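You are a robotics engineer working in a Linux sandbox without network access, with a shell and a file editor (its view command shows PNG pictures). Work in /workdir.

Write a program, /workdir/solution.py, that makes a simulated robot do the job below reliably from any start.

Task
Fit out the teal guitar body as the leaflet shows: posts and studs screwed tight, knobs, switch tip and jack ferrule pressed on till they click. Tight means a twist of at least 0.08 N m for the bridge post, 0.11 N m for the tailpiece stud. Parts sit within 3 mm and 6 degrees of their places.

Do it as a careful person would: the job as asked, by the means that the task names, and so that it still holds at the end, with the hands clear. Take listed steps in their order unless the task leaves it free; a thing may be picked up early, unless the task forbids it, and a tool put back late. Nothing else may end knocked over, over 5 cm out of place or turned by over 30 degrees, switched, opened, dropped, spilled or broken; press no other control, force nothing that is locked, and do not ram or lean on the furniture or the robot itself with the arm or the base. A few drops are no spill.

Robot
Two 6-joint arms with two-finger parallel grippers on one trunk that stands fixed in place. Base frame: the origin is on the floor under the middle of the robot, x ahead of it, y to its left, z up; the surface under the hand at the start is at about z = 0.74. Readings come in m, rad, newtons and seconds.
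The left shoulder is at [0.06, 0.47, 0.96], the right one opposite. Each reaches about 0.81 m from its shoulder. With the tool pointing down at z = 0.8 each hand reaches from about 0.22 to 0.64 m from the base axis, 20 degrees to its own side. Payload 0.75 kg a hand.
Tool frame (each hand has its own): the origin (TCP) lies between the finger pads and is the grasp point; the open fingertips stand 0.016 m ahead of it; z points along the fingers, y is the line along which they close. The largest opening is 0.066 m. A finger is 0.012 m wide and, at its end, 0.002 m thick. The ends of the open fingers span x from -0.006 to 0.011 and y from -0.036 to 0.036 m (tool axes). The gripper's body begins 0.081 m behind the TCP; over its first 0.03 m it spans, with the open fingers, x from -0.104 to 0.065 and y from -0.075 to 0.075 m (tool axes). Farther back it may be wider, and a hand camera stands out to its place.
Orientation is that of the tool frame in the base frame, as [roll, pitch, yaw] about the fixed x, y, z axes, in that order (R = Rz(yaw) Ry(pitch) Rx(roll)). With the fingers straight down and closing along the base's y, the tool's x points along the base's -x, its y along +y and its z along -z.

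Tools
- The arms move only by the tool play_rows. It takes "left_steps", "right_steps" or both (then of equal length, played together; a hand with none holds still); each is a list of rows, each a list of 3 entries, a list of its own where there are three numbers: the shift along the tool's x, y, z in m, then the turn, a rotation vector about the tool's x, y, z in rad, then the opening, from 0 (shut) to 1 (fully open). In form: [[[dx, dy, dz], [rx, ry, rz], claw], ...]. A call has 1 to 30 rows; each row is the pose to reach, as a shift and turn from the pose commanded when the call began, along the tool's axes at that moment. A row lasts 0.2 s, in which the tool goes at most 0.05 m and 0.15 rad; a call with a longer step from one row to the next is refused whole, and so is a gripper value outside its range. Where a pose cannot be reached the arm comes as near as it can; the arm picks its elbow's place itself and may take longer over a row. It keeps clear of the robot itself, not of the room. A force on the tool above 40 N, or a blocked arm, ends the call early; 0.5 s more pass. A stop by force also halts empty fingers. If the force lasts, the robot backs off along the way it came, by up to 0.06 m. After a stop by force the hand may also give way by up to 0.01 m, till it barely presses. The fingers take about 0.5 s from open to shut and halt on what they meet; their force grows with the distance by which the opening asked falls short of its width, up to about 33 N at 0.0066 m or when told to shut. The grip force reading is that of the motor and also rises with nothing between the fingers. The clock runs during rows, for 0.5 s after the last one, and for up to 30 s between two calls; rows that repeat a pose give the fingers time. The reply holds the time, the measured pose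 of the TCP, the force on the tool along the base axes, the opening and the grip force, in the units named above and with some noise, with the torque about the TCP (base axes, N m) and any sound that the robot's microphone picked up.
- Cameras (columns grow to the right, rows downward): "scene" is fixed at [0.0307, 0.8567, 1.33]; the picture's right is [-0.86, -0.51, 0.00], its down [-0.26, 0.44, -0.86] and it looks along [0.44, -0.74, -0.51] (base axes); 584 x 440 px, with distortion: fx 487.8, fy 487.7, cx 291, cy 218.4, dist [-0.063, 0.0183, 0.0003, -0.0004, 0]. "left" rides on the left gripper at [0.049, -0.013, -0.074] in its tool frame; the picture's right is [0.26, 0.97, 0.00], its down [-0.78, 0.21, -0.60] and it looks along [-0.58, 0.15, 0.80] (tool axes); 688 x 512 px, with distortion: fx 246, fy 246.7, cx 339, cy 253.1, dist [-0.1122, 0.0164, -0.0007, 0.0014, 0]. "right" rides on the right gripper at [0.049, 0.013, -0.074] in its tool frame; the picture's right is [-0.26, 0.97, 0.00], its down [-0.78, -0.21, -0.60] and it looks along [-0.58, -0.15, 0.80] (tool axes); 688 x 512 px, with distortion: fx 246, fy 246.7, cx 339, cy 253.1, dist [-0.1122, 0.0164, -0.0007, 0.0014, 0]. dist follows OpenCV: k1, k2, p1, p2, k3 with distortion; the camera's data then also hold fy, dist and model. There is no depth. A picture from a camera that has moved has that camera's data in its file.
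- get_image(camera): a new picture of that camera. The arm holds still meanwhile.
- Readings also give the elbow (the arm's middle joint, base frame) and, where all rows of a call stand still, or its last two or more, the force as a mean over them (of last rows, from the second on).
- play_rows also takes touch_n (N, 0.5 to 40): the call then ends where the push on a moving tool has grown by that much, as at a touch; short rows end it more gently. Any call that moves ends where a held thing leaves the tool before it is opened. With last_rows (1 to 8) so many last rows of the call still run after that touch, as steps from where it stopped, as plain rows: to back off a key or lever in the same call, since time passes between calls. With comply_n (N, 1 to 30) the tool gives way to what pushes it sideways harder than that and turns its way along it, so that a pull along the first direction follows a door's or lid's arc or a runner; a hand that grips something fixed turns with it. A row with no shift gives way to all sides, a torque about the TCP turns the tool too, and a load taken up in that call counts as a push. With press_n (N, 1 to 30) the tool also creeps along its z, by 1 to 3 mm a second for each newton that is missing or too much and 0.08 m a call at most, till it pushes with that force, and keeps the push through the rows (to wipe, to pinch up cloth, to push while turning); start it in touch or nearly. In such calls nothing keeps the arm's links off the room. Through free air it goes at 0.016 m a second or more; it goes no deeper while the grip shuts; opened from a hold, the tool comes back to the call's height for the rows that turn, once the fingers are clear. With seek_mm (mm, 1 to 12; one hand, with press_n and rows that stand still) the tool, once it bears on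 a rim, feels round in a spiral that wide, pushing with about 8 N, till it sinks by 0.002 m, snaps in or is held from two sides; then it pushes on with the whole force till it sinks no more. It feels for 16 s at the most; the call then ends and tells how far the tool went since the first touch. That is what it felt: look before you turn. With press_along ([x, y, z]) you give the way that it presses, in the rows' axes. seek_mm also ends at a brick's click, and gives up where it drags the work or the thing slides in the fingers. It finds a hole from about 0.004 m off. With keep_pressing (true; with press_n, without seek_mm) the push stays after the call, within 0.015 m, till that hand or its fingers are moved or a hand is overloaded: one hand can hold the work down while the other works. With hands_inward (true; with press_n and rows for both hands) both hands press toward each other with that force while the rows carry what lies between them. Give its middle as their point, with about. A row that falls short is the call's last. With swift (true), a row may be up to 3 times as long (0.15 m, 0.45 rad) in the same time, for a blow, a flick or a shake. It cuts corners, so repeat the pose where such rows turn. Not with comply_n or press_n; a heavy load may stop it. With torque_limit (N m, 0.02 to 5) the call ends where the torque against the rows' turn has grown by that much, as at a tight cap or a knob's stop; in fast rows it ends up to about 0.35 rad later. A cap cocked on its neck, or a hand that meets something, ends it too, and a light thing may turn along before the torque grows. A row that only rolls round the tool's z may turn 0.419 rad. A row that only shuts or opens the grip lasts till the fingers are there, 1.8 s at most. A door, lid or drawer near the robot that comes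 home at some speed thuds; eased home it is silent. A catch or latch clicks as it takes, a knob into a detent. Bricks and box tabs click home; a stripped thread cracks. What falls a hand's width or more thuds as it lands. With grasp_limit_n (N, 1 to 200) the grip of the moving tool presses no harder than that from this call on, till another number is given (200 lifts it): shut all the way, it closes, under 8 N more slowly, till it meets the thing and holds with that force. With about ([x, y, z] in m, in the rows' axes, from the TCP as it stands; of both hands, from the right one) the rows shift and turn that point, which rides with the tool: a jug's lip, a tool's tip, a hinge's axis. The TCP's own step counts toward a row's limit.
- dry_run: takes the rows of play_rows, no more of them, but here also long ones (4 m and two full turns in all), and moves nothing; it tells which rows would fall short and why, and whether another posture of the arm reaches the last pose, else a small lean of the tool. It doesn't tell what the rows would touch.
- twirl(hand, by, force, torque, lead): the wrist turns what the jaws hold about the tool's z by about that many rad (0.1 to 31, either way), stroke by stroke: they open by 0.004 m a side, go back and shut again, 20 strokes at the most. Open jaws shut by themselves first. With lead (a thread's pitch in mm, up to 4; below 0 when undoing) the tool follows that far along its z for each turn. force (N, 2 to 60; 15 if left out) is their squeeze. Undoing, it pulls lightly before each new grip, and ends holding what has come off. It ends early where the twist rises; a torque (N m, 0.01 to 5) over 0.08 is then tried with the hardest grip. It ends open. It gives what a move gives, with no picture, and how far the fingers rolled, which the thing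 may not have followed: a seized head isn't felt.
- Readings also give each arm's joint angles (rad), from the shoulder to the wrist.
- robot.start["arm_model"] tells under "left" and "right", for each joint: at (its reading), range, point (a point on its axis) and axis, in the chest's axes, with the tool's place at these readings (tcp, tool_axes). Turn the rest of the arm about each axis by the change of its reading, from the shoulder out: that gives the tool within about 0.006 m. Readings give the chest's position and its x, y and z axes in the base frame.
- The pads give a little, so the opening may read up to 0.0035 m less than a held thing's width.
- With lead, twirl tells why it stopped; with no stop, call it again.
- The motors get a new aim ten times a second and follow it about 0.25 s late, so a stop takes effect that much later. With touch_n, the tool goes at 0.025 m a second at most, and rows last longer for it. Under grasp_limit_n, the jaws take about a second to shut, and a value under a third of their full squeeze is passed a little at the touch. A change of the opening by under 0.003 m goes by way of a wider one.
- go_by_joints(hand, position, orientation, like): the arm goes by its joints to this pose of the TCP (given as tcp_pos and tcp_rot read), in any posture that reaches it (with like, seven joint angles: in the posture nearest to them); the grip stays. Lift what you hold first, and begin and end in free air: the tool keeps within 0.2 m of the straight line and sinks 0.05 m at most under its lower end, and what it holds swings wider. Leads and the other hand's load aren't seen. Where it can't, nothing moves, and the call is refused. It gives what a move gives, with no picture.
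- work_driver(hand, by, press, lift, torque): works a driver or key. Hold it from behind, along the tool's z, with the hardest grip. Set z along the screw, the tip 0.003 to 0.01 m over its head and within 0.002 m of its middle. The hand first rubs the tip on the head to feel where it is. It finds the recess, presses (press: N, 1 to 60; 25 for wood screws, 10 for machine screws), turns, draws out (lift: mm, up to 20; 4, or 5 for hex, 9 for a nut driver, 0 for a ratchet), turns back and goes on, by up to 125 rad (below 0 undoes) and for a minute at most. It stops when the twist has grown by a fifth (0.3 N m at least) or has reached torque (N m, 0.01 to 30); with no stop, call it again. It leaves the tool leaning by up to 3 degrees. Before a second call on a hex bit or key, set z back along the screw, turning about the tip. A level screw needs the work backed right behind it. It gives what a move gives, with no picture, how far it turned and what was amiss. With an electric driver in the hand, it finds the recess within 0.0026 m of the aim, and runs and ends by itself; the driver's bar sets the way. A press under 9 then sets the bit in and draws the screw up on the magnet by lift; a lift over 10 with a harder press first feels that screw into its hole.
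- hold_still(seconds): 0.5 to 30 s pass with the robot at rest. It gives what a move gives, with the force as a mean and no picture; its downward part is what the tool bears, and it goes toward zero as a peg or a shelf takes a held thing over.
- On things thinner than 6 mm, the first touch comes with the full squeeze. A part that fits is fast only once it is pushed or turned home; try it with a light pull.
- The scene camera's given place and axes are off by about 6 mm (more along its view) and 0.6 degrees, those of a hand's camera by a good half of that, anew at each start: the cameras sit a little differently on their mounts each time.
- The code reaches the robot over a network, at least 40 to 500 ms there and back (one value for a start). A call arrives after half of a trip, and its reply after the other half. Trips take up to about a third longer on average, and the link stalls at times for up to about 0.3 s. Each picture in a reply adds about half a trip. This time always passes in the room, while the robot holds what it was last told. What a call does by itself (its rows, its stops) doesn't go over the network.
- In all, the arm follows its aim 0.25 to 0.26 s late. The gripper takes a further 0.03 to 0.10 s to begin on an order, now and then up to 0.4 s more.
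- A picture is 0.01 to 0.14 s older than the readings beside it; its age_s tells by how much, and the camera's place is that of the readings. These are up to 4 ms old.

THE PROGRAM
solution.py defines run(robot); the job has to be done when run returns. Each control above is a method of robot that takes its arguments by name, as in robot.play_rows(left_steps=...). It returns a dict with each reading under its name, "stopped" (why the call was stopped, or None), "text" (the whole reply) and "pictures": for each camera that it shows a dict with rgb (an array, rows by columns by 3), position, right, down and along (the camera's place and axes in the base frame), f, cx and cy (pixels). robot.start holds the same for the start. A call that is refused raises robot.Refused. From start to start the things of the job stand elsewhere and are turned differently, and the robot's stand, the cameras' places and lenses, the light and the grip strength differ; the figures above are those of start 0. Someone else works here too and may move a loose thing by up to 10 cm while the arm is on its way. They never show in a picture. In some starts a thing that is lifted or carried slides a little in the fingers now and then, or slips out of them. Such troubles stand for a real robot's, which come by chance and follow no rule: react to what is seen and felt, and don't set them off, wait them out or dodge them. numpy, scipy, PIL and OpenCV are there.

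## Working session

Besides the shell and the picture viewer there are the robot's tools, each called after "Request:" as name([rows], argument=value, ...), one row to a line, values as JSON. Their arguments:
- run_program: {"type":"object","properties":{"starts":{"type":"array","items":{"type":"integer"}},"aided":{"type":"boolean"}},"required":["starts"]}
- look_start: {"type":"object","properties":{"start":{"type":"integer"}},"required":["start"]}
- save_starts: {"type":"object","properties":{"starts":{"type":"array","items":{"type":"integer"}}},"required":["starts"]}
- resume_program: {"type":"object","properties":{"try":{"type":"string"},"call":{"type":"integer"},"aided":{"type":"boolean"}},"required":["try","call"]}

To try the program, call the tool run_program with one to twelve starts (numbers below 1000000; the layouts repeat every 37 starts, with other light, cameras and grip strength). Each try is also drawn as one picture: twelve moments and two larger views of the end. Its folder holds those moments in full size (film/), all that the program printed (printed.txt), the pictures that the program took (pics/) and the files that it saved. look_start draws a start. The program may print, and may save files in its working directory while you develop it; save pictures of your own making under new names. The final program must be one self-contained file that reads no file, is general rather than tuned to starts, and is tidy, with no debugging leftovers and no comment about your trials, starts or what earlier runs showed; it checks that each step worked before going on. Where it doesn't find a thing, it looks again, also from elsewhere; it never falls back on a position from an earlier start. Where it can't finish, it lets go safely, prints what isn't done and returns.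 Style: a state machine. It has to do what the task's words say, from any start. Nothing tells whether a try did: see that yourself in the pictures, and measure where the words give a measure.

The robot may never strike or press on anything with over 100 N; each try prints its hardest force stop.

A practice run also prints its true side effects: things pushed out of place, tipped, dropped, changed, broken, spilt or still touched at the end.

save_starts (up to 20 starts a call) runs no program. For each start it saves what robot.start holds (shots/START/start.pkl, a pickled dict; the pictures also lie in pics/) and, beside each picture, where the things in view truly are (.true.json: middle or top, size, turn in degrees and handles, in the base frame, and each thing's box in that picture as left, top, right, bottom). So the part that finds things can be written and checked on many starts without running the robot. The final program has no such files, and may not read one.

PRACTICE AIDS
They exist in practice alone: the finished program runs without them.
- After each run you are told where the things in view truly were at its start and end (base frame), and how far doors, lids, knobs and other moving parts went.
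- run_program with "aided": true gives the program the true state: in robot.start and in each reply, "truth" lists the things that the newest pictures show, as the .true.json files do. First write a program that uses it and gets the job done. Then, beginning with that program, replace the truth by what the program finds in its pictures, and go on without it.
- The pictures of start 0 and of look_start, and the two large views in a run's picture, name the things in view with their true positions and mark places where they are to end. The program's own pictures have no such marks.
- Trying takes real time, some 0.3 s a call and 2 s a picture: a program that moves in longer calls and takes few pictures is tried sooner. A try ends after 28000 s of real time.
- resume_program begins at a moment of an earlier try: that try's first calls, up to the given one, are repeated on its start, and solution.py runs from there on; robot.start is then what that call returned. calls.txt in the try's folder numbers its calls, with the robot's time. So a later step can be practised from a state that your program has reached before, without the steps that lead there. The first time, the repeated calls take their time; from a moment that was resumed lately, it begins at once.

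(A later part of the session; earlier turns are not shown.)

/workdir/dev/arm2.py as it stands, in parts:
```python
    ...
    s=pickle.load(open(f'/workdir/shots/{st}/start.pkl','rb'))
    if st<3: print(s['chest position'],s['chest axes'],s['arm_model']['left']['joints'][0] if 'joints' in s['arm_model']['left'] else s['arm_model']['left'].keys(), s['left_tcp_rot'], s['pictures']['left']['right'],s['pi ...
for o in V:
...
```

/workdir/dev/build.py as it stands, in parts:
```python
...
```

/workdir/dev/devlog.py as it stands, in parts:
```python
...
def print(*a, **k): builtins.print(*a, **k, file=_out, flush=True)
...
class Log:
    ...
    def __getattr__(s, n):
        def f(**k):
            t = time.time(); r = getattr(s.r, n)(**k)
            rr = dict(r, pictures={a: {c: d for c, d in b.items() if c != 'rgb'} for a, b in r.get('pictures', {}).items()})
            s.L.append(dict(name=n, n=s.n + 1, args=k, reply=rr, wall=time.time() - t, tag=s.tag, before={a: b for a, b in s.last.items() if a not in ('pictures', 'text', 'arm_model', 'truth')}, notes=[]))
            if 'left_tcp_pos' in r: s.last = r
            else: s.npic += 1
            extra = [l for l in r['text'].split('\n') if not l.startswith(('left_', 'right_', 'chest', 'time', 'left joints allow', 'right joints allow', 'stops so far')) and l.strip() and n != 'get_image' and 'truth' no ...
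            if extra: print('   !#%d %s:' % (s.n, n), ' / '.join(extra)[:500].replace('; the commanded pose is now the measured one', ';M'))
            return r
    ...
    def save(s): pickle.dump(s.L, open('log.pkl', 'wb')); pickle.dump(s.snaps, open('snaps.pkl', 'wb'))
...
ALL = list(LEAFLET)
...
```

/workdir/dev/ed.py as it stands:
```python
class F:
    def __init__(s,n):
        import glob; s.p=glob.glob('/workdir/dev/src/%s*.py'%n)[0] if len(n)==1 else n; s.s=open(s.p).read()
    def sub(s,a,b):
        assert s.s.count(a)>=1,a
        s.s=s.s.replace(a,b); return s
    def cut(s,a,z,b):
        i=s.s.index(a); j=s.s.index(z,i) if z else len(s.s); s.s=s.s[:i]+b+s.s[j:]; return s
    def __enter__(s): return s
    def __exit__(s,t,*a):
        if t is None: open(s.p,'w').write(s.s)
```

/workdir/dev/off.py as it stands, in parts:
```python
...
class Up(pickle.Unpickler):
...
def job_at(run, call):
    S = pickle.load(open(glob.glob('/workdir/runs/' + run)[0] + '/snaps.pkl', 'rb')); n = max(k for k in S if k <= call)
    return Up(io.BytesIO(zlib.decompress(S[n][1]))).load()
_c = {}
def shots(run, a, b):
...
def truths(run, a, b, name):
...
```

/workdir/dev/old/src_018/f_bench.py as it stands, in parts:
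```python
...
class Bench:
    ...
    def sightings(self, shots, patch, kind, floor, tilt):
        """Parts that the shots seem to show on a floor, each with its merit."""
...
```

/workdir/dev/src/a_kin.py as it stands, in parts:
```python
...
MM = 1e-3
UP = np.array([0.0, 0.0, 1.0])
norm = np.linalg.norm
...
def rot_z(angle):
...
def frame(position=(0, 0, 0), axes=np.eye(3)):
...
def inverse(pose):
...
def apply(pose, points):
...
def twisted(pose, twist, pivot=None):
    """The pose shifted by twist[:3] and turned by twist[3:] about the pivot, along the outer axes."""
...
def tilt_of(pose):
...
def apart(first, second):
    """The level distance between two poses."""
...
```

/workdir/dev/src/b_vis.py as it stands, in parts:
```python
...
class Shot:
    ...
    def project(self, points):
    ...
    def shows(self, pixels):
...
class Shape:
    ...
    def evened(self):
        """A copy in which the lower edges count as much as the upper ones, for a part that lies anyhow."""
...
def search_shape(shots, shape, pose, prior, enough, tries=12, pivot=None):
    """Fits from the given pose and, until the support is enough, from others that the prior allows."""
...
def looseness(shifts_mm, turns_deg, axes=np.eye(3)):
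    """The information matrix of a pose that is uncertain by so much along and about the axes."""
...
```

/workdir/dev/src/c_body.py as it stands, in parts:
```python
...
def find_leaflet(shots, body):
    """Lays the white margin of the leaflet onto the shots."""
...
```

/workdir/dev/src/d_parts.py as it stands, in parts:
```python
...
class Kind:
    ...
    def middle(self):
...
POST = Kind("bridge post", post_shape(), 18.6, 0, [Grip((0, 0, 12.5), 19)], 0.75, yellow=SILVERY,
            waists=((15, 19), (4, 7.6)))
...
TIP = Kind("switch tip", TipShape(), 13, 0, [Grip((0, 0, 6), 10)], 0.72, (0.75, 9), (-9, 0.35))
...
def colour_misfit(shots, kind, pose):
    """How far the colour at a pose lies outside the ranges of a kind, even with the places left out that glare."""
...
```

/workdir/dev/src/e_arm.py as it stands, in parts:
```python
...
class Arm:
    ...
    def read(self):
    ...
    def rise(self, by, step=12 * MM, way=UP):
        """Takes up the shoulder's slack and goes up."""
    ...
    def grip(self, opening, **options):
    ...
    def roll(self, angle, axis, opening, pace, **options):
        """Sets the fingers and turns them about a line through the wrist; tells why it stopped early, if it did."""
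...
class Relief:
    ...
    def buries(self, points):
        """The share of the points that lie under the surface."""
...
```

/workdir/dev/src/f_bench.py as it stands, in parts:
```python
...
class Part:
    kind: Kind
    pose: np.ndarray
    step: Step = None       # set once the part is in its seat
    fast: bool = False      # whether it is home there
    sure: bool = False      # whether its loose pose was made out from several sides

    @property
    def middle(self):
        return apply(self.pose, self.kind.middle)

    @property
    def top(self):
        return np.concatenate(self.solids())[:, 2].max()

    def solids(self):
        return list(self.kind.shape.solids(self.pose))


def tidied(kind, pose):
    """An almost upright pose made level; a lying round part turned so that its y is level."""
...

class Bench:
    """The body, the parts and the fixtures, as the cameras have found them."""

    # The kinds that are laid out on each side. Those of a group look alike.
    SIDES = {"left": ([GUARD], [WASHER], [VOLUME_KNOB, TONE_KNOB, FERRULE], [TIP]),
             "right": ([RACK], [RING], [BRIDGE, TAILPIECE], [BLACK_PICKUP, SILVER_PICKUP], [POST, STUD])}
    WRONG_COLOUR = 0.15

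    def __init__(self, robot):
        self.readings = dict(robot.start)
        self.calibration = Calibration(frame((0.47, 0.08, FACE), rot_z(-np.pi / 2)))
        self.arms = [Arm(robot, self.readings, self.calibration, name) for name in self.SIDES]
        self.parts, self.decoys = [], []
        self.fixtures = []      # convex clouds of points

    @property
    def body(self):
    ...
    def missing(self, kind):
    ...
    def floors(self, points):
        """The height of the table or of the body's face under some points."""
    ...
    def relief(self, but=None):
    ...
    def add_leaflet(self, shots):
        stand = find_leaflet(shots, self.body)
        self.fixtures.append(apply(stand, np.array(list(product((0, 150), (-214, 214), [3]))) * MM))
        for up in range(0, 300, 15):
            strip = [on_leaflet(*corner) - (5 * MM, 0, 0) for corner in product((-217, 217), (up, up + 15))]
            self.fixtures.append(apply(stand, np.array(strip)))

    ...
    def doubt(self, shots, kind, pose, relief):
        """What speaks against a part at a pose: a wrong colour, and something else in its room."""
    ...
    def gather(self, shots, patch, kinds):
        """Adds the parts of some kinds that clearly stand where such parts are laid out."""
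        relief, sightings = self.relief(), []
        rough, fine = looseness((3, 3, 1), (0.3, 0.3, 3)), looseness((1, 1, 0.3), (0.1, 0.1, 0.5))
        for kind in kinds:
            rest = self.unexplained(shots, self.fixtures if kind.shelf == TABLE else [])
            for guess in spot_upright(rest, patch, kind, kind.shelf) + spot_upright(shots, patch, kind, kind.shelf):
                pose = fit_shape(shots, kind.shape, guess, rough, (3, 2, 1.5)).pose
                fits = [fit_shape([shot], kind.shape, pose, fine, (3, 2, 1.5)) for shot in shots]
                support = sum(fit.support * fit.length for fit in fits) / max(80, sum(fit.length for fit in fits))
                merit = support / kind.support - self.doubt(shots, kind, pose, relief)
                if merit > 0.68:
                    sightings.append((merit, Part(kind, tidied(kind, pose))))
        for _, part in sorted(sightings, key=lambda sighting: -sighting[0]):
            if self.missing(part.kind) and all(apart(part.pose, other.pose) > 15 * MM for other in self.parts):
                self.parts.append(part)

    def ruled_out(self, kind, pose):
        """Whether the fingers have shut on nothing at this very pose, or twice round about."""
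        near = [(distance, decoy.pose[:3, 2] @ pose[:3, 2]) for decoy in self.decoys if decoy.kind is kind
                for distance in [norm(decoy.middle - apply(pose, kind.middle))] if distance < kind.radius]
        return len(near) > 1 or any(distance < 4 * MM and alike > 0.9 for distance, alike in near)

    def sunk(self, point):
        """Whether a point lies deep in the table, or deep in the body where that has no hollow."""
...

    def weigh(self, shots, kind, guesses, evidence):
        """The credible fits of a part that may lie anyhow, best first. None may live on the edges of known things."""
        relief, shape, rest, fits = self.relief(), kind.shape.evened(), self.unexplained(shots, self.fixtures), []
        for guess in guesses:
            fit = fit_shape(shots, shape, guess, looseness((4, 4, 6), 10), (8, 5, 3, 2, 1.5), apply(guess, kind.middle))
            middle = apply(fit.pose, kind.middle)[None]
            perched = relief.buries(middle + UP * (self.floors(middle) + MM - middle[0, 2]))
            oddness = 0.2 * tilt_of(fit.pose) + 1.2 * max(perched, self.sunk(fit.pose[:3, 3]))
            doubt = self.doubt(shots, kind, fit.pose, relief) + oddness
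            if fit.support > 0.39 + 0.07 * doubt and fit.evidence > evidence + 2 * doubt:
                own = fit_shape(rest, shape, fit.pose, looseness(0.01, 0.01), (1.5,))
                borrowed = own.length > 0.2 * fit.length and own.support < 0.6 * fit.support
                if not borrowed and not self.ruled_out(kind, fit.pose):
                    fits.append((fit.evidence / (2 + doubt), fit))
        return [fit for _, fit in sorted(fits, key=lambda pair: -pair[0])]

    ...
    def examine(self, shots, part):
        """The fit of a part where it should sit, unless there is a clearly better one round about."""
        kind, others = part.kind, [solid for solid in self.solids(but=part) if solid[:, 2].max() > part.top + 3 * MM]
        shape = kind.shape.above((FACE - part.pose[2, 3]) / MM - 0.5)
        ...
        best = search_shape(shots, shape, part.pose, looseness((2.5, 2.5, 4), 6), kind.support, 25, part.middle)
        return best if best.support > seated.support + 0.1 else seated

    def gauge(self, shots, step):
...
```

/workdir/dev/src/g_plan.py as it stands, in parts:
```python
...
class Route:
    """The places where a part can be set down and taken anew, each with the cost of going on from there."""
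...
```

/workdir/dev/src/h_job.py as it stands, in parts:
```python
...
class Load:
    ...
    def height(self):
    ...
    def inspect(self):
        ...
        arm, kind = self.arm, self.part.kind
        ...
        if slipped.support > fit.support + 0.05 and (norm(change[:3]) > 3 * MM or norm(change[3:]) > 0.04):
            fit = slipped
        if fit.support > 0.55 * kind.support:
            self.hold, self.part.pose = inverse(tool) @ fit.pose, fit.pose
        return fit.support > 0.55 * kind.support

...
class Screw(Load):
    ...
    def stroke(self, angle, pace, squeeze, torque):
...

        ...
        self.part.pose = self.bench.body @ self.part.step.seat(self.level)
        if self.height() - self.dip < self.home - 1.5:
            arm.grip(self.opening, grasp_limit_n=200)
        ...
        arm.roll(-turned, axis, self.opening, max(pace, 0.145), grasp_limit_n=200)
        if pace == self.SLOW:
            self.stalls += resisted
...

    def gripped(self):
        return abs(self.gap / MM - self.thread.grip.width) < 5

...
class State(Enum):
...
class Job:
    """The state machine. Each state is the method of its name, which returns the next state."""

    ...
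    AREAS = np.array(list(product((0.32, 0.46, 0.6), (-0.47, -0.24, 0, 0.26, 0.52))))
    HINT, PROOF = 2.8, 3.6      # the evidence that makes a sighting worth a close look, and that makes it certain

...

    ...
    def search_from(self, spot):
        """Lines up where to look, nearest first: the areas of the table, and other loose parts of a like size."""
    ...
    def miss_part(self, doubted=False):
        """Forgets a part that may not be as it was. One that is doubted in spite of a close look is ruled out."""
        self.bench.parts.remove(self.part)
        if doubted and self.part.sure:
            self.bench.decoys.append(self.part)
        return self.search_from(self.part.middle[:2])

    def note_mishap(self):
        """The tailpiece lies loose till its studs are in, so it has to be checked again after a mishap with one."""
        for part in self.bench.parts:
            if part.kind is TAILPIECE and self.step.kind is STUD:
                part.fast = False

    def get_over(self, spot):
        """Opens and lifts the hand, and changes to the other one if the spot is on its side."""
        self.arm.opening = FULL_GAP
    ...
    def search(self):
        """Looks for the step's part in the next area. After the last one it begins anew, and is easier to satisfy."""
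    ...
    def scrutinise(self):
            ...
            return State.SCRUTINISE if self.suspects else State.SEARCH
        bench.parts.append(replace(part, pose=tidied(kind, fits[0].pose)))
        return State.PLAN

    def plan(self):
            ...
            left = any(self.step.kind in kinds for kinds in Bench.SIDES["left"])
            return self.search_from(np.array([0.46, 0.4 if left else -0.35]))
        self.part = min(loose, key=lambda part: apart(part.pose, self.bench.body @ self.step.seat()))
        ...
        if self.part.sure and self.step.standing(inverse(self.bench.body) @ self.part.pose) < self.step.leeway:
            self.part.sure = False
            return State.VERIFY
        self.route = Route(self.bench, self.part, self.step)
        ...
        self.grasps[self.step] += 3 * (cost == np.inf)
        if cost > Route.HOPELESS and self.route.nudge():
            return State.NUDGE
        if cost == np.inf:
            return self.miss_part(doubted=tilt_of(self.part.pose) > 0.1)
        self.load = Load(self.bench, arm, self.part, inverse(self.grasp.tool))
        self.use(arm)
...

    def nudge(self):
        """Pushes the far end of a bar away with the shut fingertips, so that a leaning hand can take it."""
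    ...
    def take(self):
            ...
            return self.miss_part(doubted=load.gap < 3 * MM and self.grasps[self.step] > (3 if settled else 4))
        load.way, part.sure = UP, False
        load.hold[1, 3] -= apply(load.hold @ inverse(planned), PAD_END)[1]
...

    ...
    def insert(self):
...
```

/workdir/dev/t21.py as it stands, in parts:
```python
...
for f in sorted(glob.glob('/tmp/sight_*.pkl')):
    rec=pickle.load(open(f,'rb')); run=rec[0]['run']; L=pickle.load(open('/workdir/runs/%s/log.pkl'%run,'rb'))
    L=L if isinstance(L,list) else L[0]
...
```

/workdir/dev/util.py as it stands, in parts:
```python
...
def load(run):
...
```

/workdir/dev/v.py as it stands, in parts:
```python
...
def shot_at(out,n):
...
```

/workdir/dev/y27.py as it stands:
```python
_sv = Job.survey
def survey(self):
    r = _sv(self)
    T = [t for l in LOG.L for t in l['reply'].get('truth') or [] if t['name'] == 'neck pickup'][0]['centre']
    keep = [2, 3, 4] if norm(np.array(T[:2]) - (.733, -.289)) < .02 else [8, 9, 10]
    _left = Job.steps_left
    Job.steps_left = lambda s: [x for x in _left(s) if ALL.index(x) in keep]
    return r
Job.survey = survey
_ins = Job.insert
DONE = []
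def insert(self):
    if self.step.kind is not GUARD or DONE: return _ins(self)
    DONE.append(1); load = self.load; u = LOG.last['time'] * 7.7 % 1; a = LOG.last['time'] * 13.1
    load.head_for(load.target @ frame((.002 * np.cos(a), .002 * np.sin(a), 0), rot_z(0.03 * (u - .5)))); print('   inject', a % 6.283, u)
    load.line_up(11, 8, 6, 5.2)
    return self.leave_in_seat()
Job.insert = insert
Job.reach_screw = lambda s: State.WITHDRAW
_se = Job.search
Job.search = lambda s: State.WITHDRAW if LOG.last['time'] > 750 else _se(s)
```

View /tmp/a.png

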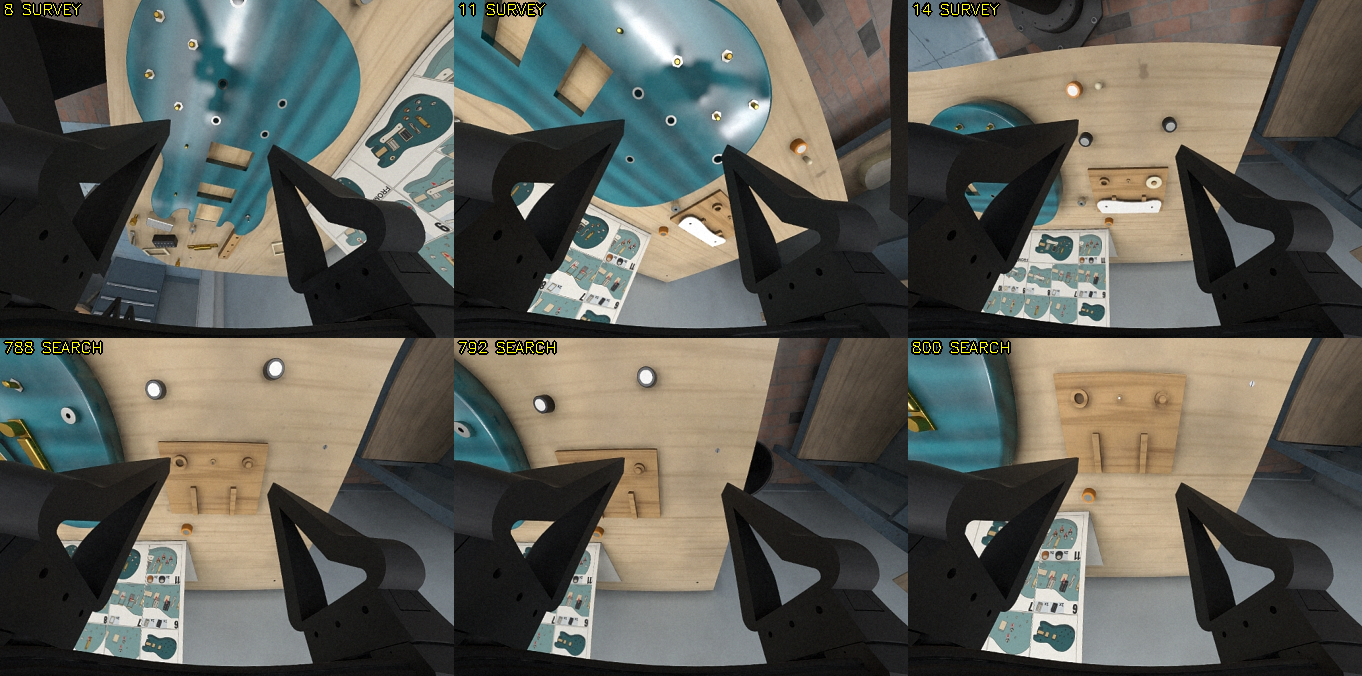

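```bash
cd /workdir/dev; cat > t38.py <<'E'
# tip fits at the true pose in survey and search shots
from off import *
import off,re
from PIL import Image
tiles=[]
for run in sys.argv[1:]:
    shots(run,0,1); L,out=off._c[run]; txt=open('/workdir/runs/%s/out.txt'%run).read()
    a=int(re.search(r'STEP 13 .*#(\d+)',txt).group(1)) if 'STEP 13' in txt else 9999
    res=[]; row=[]
    for n in sorted(out):
        if not(n<26 or a<n<a+90 and out[n][0]['tag'] in('SEARCH','SCRUTINISE','APPROACH')) or not out[n][2]: continue
        T=truths(run,n-1,n,'switch tip')
        if not T: continue
        t=T[0]; S=shot_at(out,n); c=np.array(t['centre']); px=S.project(c[None])
        if not S.shows(px)[0]: continue
        f=search_shape([S],TIP.shape,frame(c-TIP.middle),looseness((2,2,1),1),1,8)
        res.append('%d:%.2f/e%.1f/c%.2f'%(n,f.support,f.evidence,colour_misfit([S],TIP,f.pose)))
        im=cv2.cvtColor(np.uint8(np.clip(S.image*(1,1,1)+(0,128,128),0,255)),cv2.COLOR_LAB2RGB); row.append(cv2.resize(cv2.getRectSubPix(im,(60,60),tuple(map(float,px[0]))),(150,150),interpolation=cv2.INTER_CUBIC))
    print(run,t['tilt'],' '.join(res)); tiles.append(np.hstack((row+[0*row[0]]*9)[:9]))
Image.fromarray(np.vstack(tiles)).save('/tmp/a.png')
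E
python3 t38.py 036_start167 036_start164 036_start151; python3 s.py 025 027 028 034 036 | grep "^13 .*S#\|^survey.*-tip\|^==" | sed 's/{[^}]*}//g' | cut -c1-150 | grep -B2 "^13"| grep -v "^--" | grep -A1 -B1 "survey"; sed -n 1,75p src/b_vis.py
```

```text
survey -knob -tip body [456.8 -24.1 785. -90.2]
== 025_start53
--
== 027_start80
survey -tip -post body [464.6 74.6 785. -90.2]
13 #725 S#725 SC:e4/0.54t0 L0ff D R8>>> I*p V72,76,
--
== 028_start94
survey -tip body [410. 127.6 785. -90. ]
13 #635 S#635 S#652 SC:e5/0.57t1 L28> I*p V75,83,
--
== 036_start161
survey -tip -stud body [457.3 76.5 785. -89.3]
13 #768 S#768 SC:e5/0.61t1 L0f D R8>> I*p V80,84,
== 036_start167
survey -tip body [466.3 22.3 785. -90.5]
13 #781 S#781 S#800 S#817 S#834 S#851 S#868 SC:e4/0.51t62 L96(c87.0) S#909 S#926 SC:no SC:no S#969 S#986 S#1003 SC:no S#1033 SC:e5/0.51t44 R96(c49.6)~
# ---------------------------------------------------------------- pictures and edges

# A picture's channels are brightness, red against green, and yellow against blue. An edge may name
# the change of colour that is met on crossing it to its left (into a counter-clockwise loop).
CHANNELS = np.array([[1 / 3, 1 / 3, 1 / 3], [1, -1, 0], [0.5, 0.5, -1]], np.float32)
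ANY, DARKER, BRIGHTER = np.zeros(3), np.array([-1.0, 0, 0]), np.array([1.0, 0, 0])
TEALER = np.array([-0.3, -0.8, -0.52])


class Shot:
    """A picture with its lens, the place of its camera and the pixels that the fingers leave free."""

    def __init__(self, picture):
        self.rgb = np.ascontiguousarray(picture["rgb"], np.uint8)
        self.image = self.rgb.astype(np.float32) @ CHANNELS.T
        self.focal = np.array([picture["f"], picture.get("fy", picture["f"])], float)
        self.centre = np.array([picture["cx"], picture["cy"]], float)
        self.lens = np.array(picture.get("dist", np.zeros(5)), float)
        self.free = np.pad(np.ones(np.subtract(self.rgb.shape[:2], 6), np.uint8), 3)
        self.camera = np.eye(4)

    def without(self, clouds, border=3):
        """A copy in which the pixels behind some convex clouds of points count as hidden."""
        shot = copy(self)
        shot.free = self.free.copy()
        for points in clouds:
            hull = cv2.convexHull(np.clip(self.project(points), -3000, 3000).round().astype(np.int32))
            cv2.fillConvexPoly(shot.free, hull, 0)
            cv2.polylines(shot.free, [hull], True, 0, 2 * border)
        return shot

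    def pixels(self, local):
        """Projects points that are given in the camera's frame."""
        depth = np.maximum(local[..., 2], MM)
        x, y = local[..., 0] / depth, local[..., 1] / depth
        r = np.minimum(x * x + y * y, 6)
        k1, k2, p1, p2, k3 = self.lens
        gain = 1 + r * (k1 + r * (k2 + r * k3))
        u, v = np.clip(x, -3, 3), np.clip(y, -3, 3)
        return np.stack([x * gain + 2 * p1 * u * v + p2 * (r + 2 * u * u),
                         y * gain + p1 * (r + 2 * v * v) + 2 * p2 * u * v], -1) * self.focal + self.centre

    def project(self, points):
        return self.pixels((points - self.camera[:3, 3]) @ self.camera[:3, :3])

    def shows(self, pixels):
        return sample(self.free, pixels, cv2.INTER_NEAREST) > 0

    def contour(self, points, tangents):
        """Pixels of edge points, their unit normals, and the length in pixels that each stands for."""
        pixels = self.project(points)
        along = (self.project(points + 0.1 * tangents) - pixels) * 10
        length = norm(along, axis=-1) + 1e-9
        return pixels, np.stack([along[..., 1], -along[..., 0]], -1) / length[..., None], length

    def find_edges(self, pixels, normals, changes, reach):
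        """For each pixel the offset along its normal to the likeliest edge, and that edge's strength."""
        offsets = np.arange(-reach - 2, reach + 2.01, 0.5)
        across = pixels[:, None] + normals[:, None] * offsets[:, None]
        along = np.c_[-normals[:, 1], normals[:, 0]][:, None]
        profile = sum(sample(self.image, across + k * along, cv2.INTER_CUBIC) for k in (-1, 0, 1)) / 3
        slope = 2 * gaussian_filter1d(profile, 1.2, axis=1, order=1)
        signed = np.maximum((slope * changes[:, None]).sum(2), 0)
        strength = np.where(changes.any(1)[:, None], signed, norm(slope, axis=2))
        before, here, after = strength[:, :-2], strength[:, 1:-1], strength[:, 2:]
        offsets = offsets[1:-1]
        nearness = np.exp(-0.8 * (offsets / reach) ** 2) * (abs(offsets) <= reach)
        score = np.sqrt(here) * (here >= before) * (here > after) * nearness
        best = np.arange(len(pixels)), score.argmax(1)
        a, b, c = before[best], here[best], after[best]
        fraction = np.clip(0.5 * (a - c) / (a - 2 * b + c - 1e-6), -0.5, 0.5)
        return offsets[best[1]] + 0.5 * fraction, b * (score[best] > 0)


def sample(image, pixels, method=cv2.INTER_LINEAR):Traceback (most recent call last):
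  File "/workdir/dev/t38.py", line 19, in <module>
    print(run,t['tilt'],' '.join(res)); tiles.append(np.hstack((row+[0*row[0]]*9)[:9]))
              ^
NameError: name 't' is not defined. Did you mean: 'T'?
```

View /tmp/a.png

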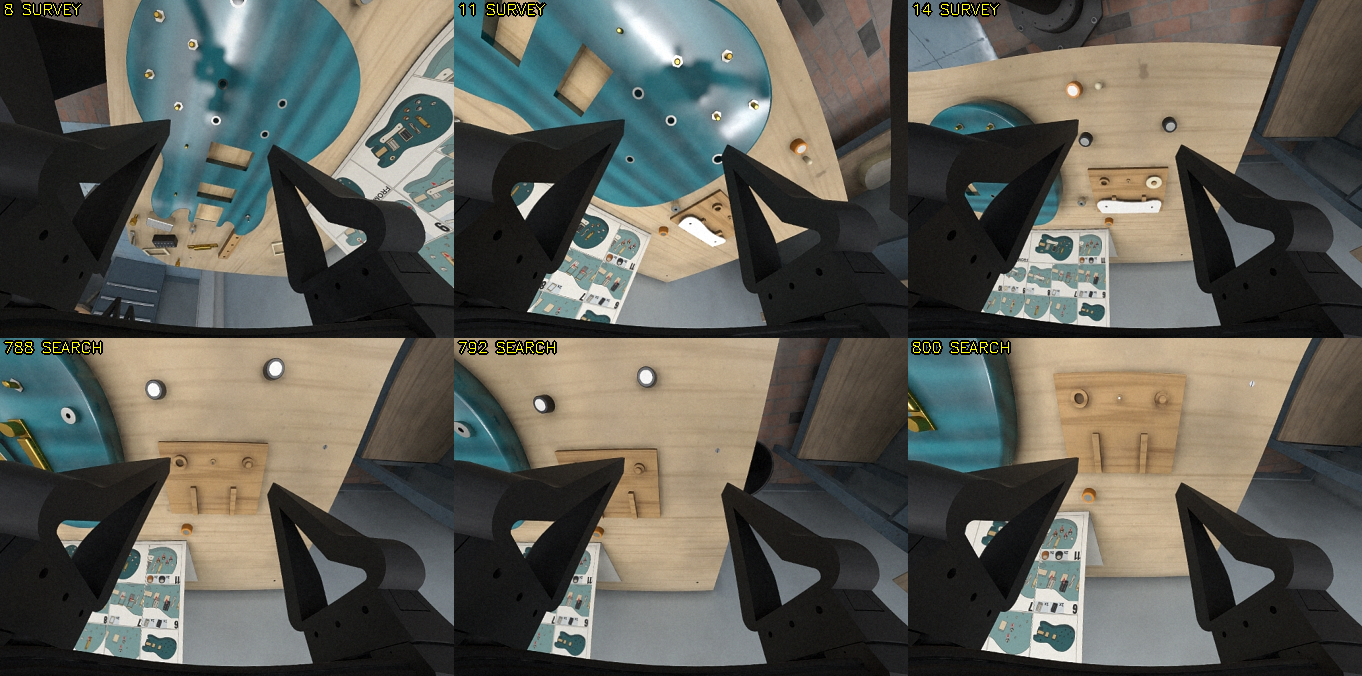

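```bash
cd /workdir/dev; cat > e92.py <<'E'
from ed import *
with F('f') as f:
    f.sub('''    sure: bool = False      # whether its loose pose was made out from several sides
''','''    sure: bool = False      # whether its loose pose was made out from several sides
    faint: bool = False     # whether it may be a mere pattern; so it is till the fingers have felt it
''')
    f.sub('''        self.fixtures = []      # convex clouds of points
''','''        self.fixtures = []      # convex clouds of points
        self.leads = {}         # for each kind, where to look first for a part that is missing
''')
    f.sub('''        """Adds the parts of some kinds that clearly stand where such parts are laid out."""''','''        """Adds the parts of some kinds that clearly stand where such parts are laid out; notes the next best leads."""''')
    f.cut('''                merit = support / kind.support''','''    def ruled_out''','''                sightings.append((support / kind.support - self.doubt(shots, kind, pose, relief), kind, pose))
        for merit, kind, pose in sorted(sightings, key=lambda sighting: -sighting[0]):
            part = Part(kind, tidied(kind, pose))
            if any(apart(part.pose, other.pose) < 15 * MM for other in self.parts):
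                continue
            if merit > 0.68 and self.missing(kind):
                self.parts.append(part)
            else:
                self.leads.setdefault(kind, part.middle[:2])

''')
    f.sub('''        return best if best.support > seated.support + 0.1 else seated
''','''        return right_way_up(shots, kind, best if best.support > seated.support + 0.1 else seated)
''')
    f.sub('''class Bench:''','''def right_way_up(shots, kind, fit):
    """A post's wheel looks the same from both ends, so its fit is tried the other way up as well."""
    if kind is not POST:
        return fit
    wheel = kind.waists[0][0] * MM * UP
    straight, flipped = (search_shape(shots, kind.shape.evened(), pose, looseness(1.2, 4), 1, 6, apply(pose, wheel))
                         for pose in (fit.pose, fit.pose @ twisted(np.eye(4), np.eye(6)[4] * np.pi, wheel)))
    return flipped if flipped.support > max(0.5, straight.support + 0.03) else fit


class Bench:''')
    f.sub("oddness = 0.2 * tilt_of(fit.pose) + 1.2 * max(perched, self.sunk(fit.pose[:3, 3]))","tilt = min(tilt_of(fit.pose), 0.9 if kind.waists else np.pi)\n            oddness = 0.2 * tilt + 1.2 * max(perched, self.sunk(fit.pose[:3, 3]))")
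with F('h') as f:
    f.sub('''            fit = slipped
''','''            fit = slipped
        fit = right_way_up([shot], kind, fit)
''')
    f.cut('''        if self.height() - self.dip < self.home - 1.5:''','''        if pace == self.SLOW''','''        self.roll_back(turned, axis, max(pace, 0.145))
''')
    f.sub('''    def gripped(self):''','''    def roll_back(self, angle, axis, pace):
        """Opens and turns back. A leaning hand sags as it rolls, so it first rises clear of what lies below."""
        arm, opening = self.arm, self.opening
        if self.height() - 2 * self.dip < self.home - 1:
            opening += 4 * MM
            arm.grip(opening, grasp_limit_n=200)
            arm.rise(6 * MM, 6 * MM)
        arm.roll(-angle, axis, opening, pace, grasp_limit_n=200)

    def gripped(self):''')
    f.cut('''        """Forgets a part that may not''','''    def note_mishap''','''        """Forgets a part that may not be as it was. One that is doubted in spite of a close look is ruled out.

        After a faint one the search goes on, and comes back to its place later.
        """
        part = self.part
        self.bench.parts.remove(part)
        if doubted and part.sure:
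            self.bench.decoys.append(part)
        if not part.faint:
            return self.search_from(part.middle[:2])
        self.areas.insert(3, part.middle[:2])
        return State.SCRUTINISE if self.suspects else State.SEARCH

''')
    f.sub("bench.parts.append(replace(part, pose=tidied(kind, fits[0].pose)))","bench.parts.append(replace(part, pose=tidied(kind, fits[0].pose), faint=fits[0].evidence < self.PLAIN))")
    f.sub("    HINT, PROOF = 2.8, 3.6      # the evidence that makes a sighting worth a close look, and that makes it certain","    HINT, PROOF, PLAIN = 2.8, 3.6, 6    # the evidence that makes a sighting worth a look, worth a grasp, and certain")
    f.sub('''        if cost > Route.HOPELESS and self.route.nudge():
            return State.NUDGE
''','''        if cost > Route.HOPELESS and self.route.nudge():
            return State.NUDGE
        if cost > 1.6 * Route.HOPELESS and self.part.faint and self.rigour == 1:
            return self.miss_part(doubted=True)
''')
    f.sub("load.way, part.sure = UP, False","load.way, part.sure, part.faint = UP, False, False")
    f.sub("            self.part.sure = False\n","            self.part.sure = self.part.faint = False\n")
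    f.sub('''            return self.search_from(np.array([0.46, 0.4 if left else -0.35]))''','''            return self.search_from(self.bench.leads.get(self.step.kind, np.array([0.46, 0.4 if left else -0.35])))''')
E
PYTHONPATH=. python3 e92.py; python3 build.py; cat t13.py; python3 - <<'E'
from off import *
j=job_at('036_start167',900); b=j.bench
print([f.mean(0).round(3).tolist() for f in b.fixtures[6:10]], b.fixtures[6].round(3).tolist())
E
grep "weigh#" /workdir/runs/036_start167/out.txt | awk -F'#' '$2+0>1000' | cut -c1-60 | grep e | head -8; python3 v.py 036_start167 898,1063 0.8 2
```

```text
# survey regression with the real gather
from off import *
import off
for run in sys.argv[1:]:
    shots(run,0,1); L,out=off._c[run]; ns=[n for n in sorted(out) if out[n][2] and out[n][0]['tag']=='SURVEY']; n=max(ns)
    b=job_at(run,n+1).bench; old=list(b.parts); b.parts=[]; b.fixtures=[]; o=run; t=time.time()
    for arm in b.arms:
        k=[n for n in ns if out[n][0]['args']['camera']==arm.name]; S=[shot_at(out,n) for n in k]; S=S[2:]+S[:2]
        B=out[k[-1]][2]['body']; b.calibration.state[:4]=np.r_[B[:3,3],yaw_of(B)]
        S=[s.without([apply(b.body,BODY.rim*MM)],1) for s in S]
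        patch=Patch((0.22,min(0,0.66*arm.side)),(0.82,max(0.05,0.72*arm.side)))
        for kinds in b.SIDES[arm.name]:
            b.gather(S,patch,kinds)
            if GUARD in kinds and not b.missing(GUARD): b.fixtures+=TRAY.solids(b.parts[-1].pose)
            o+=''.join(' -'+kk.name for kk in kinds if b.missing(kk))
    for p in b.parts:
        if not any(q.kind is p.kind and apart(q.pose,p.pose)<.03 for q in old): o+=' NEW %s %s'%(p.kind.name,(p.pose[:2,3]/MM).round())
    print(o,'%.0fs'%(time.time()-t),flush=True)
[[0.791, 0.095, 0.743], [0.715, 0.088, 0.748], [0.722, 0.089, 0.761], [0.73, 0.089, 0.774]] [[0.734, -0.125, 0.743], [0.698, 0.301, 0.743], [0.884, -0.112, 0.743], [0.847, 0.314, 0.743]]
   weigh#1003  
   weigh#1020 e3/0.56(341,132,795)t19 
   weigh#1033  
   weigh#1052 e4/0.52(733,-150,790)t16 e4/0.50(739,-150,798)
   weigh#1065 e5/0.51(735,-150,789)t44 
   weigh#1092 e5/0.56(714,-150,755)t57 e4/0.51(735,-149,795)
   weigh#1105 e5/0.49(716,-150,755)t39 
   weigh#1131 e5/0.60(715,-150,755)t28 e4/0.54(740,-149,796)
```

View /tmp/a.png

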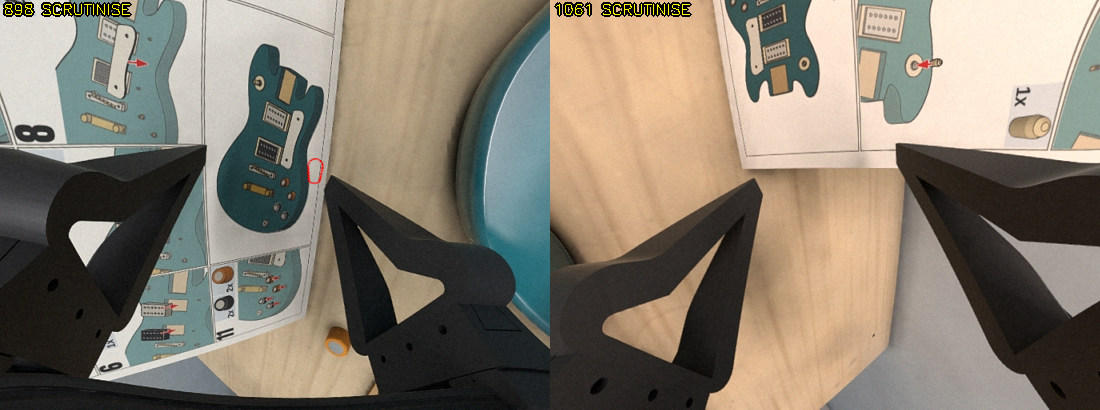

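```bash
cd /workdir/dev; cat > e93.py <<'E'
from ed import *
with F('f') as f:
    f.sub('''        stand = find_leaflet(shots, self.body)
''','''        self.leaflet = stand = find_leaflet(shots, self.body)
''')
    f.sub("        self.parts, self.decoys = [], []\n","        self.parts, self.decoys, self.leaflet = [], [], None\n")
    f.sub('''    def weigh(self, shots''','''    def oddness(self, kind, pose, relief):
        """What makes a pose unlikely: it is tilted, sunk, on top of something, or among the leaflet's drawings."""
        middle = apply(pose, kind.middle)[None]
        perched = relief.buries(middle + UP * (self.floors(middle) + MM - middle[0, 2]))
        behind, aside, _ = apply(inverse(self.leaflet), middle[0]) / MM
        tilt = min(tilt_of(pose), 0.9 if kind.waists else np.pi)
        return 0.2 * tilt + 1.2 * max(perched, self.sunk(pose[:3, 3]), behind > -25 and abs(aside) < 260)

    def weigh(self, shots''')
    f.cut('''            middle = apply(fit.pose, kind.middle)[None]''','''            if fit.support > 0.39''','''            doubt = self.doubt(shots, kind, fit.pose, relief) + self.oddness(kind, fit.pose, relief)
''')
with F('/workdir/dev/off.py') as f:
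    f.sub("    return Up(io.BytesIO(zlib.decompress(S[n][1]))).load()","""    j = Up(io.BytesIO(zlib.decompress(S[n][1]))).load(); b = j.bench
    if not hasattr(b, 'leads'):
        b.leads = {}; q = b.fixtures[-21]; d = q[2] - q[0]; b.leaflet = frame((q[0] + q[1]) / 2, rot_z(np.arctan2(d[1], d[0])))
    return j""")
with F('/workdir/dev/t13.py') as f:
    f.sub("' -'+kk.name for","' -'+kk.name+str((b.leads.get(kk,np.zeros(2))*1e3).round()) for")
E
PYTHONPATH=. python3 e93.py; python3 build.py; python3 t13.py 036_start167 036_start164 036_start161 & python3 t13.py 028_start94 027_start80 036_start179; wait; for r in 036_start161 028_start94 027_start80; do awk '/^STEP 13/,0' /workdir/runs/$r/out.txt | grep -m1 "weigh#[0-9]* e" | cut -c1-60; done; python3 t24.py 036_start179:117
```

```text
028_start94 -switch tip[370. 400.] 49s
036_start167 -switch tip[313. 311.] 48s
036_start164 -switch tip[405. 272.] 41s
027_start80 -switch tip[391. 404.] -bridge post[ 651. -255.] 44s
036_start161 -switch tip[389. 447.] -tailpiece stud[ 273. -321.] 44s
036_start179 -bridge post[ 452. -338.] -tailpiece stud[ 424. -303.] 47s
   weigh#787 e5/0.67(392,454,748)t175 e3/0.55(392,455,749)t2
   weigh#669 e5/0.73(368,393,750)t1 e5/0.68(367,390,747)t160
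   weigh#744 e4/0.63(389,405,747)t163 e3/0.59(389,403,747)t1
036_start179 117 SCRUTINISE bridge post 
   old e5/0.46(454,-337,750)t57 e6/0.48(453,-336,751)t123 yaw -159 tilt 126 foot 731 
   new e6/0.48(453,-336,751)t123 e5/0.46(454,-337,750)t57
```

```bash
cd /workdir/dev; python3 - <<'E'
import pickle
K={}
for r,v in (('036_start167',([13],0)),('036_start179',([0,1],1)),('034_start142',([0,1],2)),('036_start164',([2,3],0)),('026_start51',([2,3],0)),('026_start90',([0],0))):
    b=pickle.load(open('/workdir/runs/%s/log.pkl'%r,'rb'))[0]['before']; K[tuple(b['left_tcp_pos']+b['right_tcp_pos']+b['left_tcp_rot'][1:2])]=v
print(K)
open('y28.py','w').write('K = %r\n'%K+'''
_sv = Job.survey
MODE = [0]
def survey(self):
    r = _sv(self); b = LOG.start
    keep, MODE[0] = K[min(K, key=lambda p: norm(np.r_[b['left_tcp_pos'], b['right_tcp_pos'], b['left_tcp_rot'][1]] - p))]
    _left = Job.steps_left
    Job.steps_left = lambda s: [x for x in _left(s) if ALL.index(x) in keep]
    if MODE[0]: Job.reach_screw = lambda s: State.WITHDRAW
    return r
Job.survey = survey
_sc = Job.scrutinise
DONE = []
def scrutinise(self):
    r = _sc(self)
    if MODE[0] and r is State.PLAN and not DONE:
        DONE.append(1); p = self.bench.parts[-1]; print('   inject')
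        if tilt_of(p.pose) > 1.57: p.pose = tidied(POST, p.pose @ twisted(np.eye(4), np.eye(6)[4] * np.pi, 15 * MM * UP))
    return r
Job.scrutinise = scrutinise
_rw = right_way_up
def right_way_up(shots, kind, fit):
    if MODE[0] == 2 and LOG.tag == 'CARRY' and len(DONE) < 2: return fit
    r = _rw(shots, kind, fit)
    if r is not fit: print('   inject flipped'); DONE.append(1)
    return r
_se = Job.search
Job.search = lambda s: State.WITHDRAW if LOG.last['time'] > 750 else _se(s)
''')
E
python3 build.py y28.py
```

```text
{(0.3459, 0.0649, 0.9647, 0.3639, -0.2579, 1.0612, -0.01): ([13], 0), (0.3251, 0.1374, 1.0326, 0.3811, -0.1677, 0.965, -0.009): ([0, 1], 1), (0.3269, 0.1334, 1.0339, 0.3257, -0.1353, 1.0452, -0.011): ([0, 1], 2), (0.2843, 0.0456, 1.0427, 0.3394, -0.2433, 1.0424, -0.011): ([2, 3], 0), (0.3403, 0.0919, 1.0244, 0.4348, -0.2614, 1.0077, -0.01): ([2, 3], 0), (0.3473, 0.0552, 0.9639, 0.304, -0.1801, 1.0836, -0.012): ([0], 0)}
```

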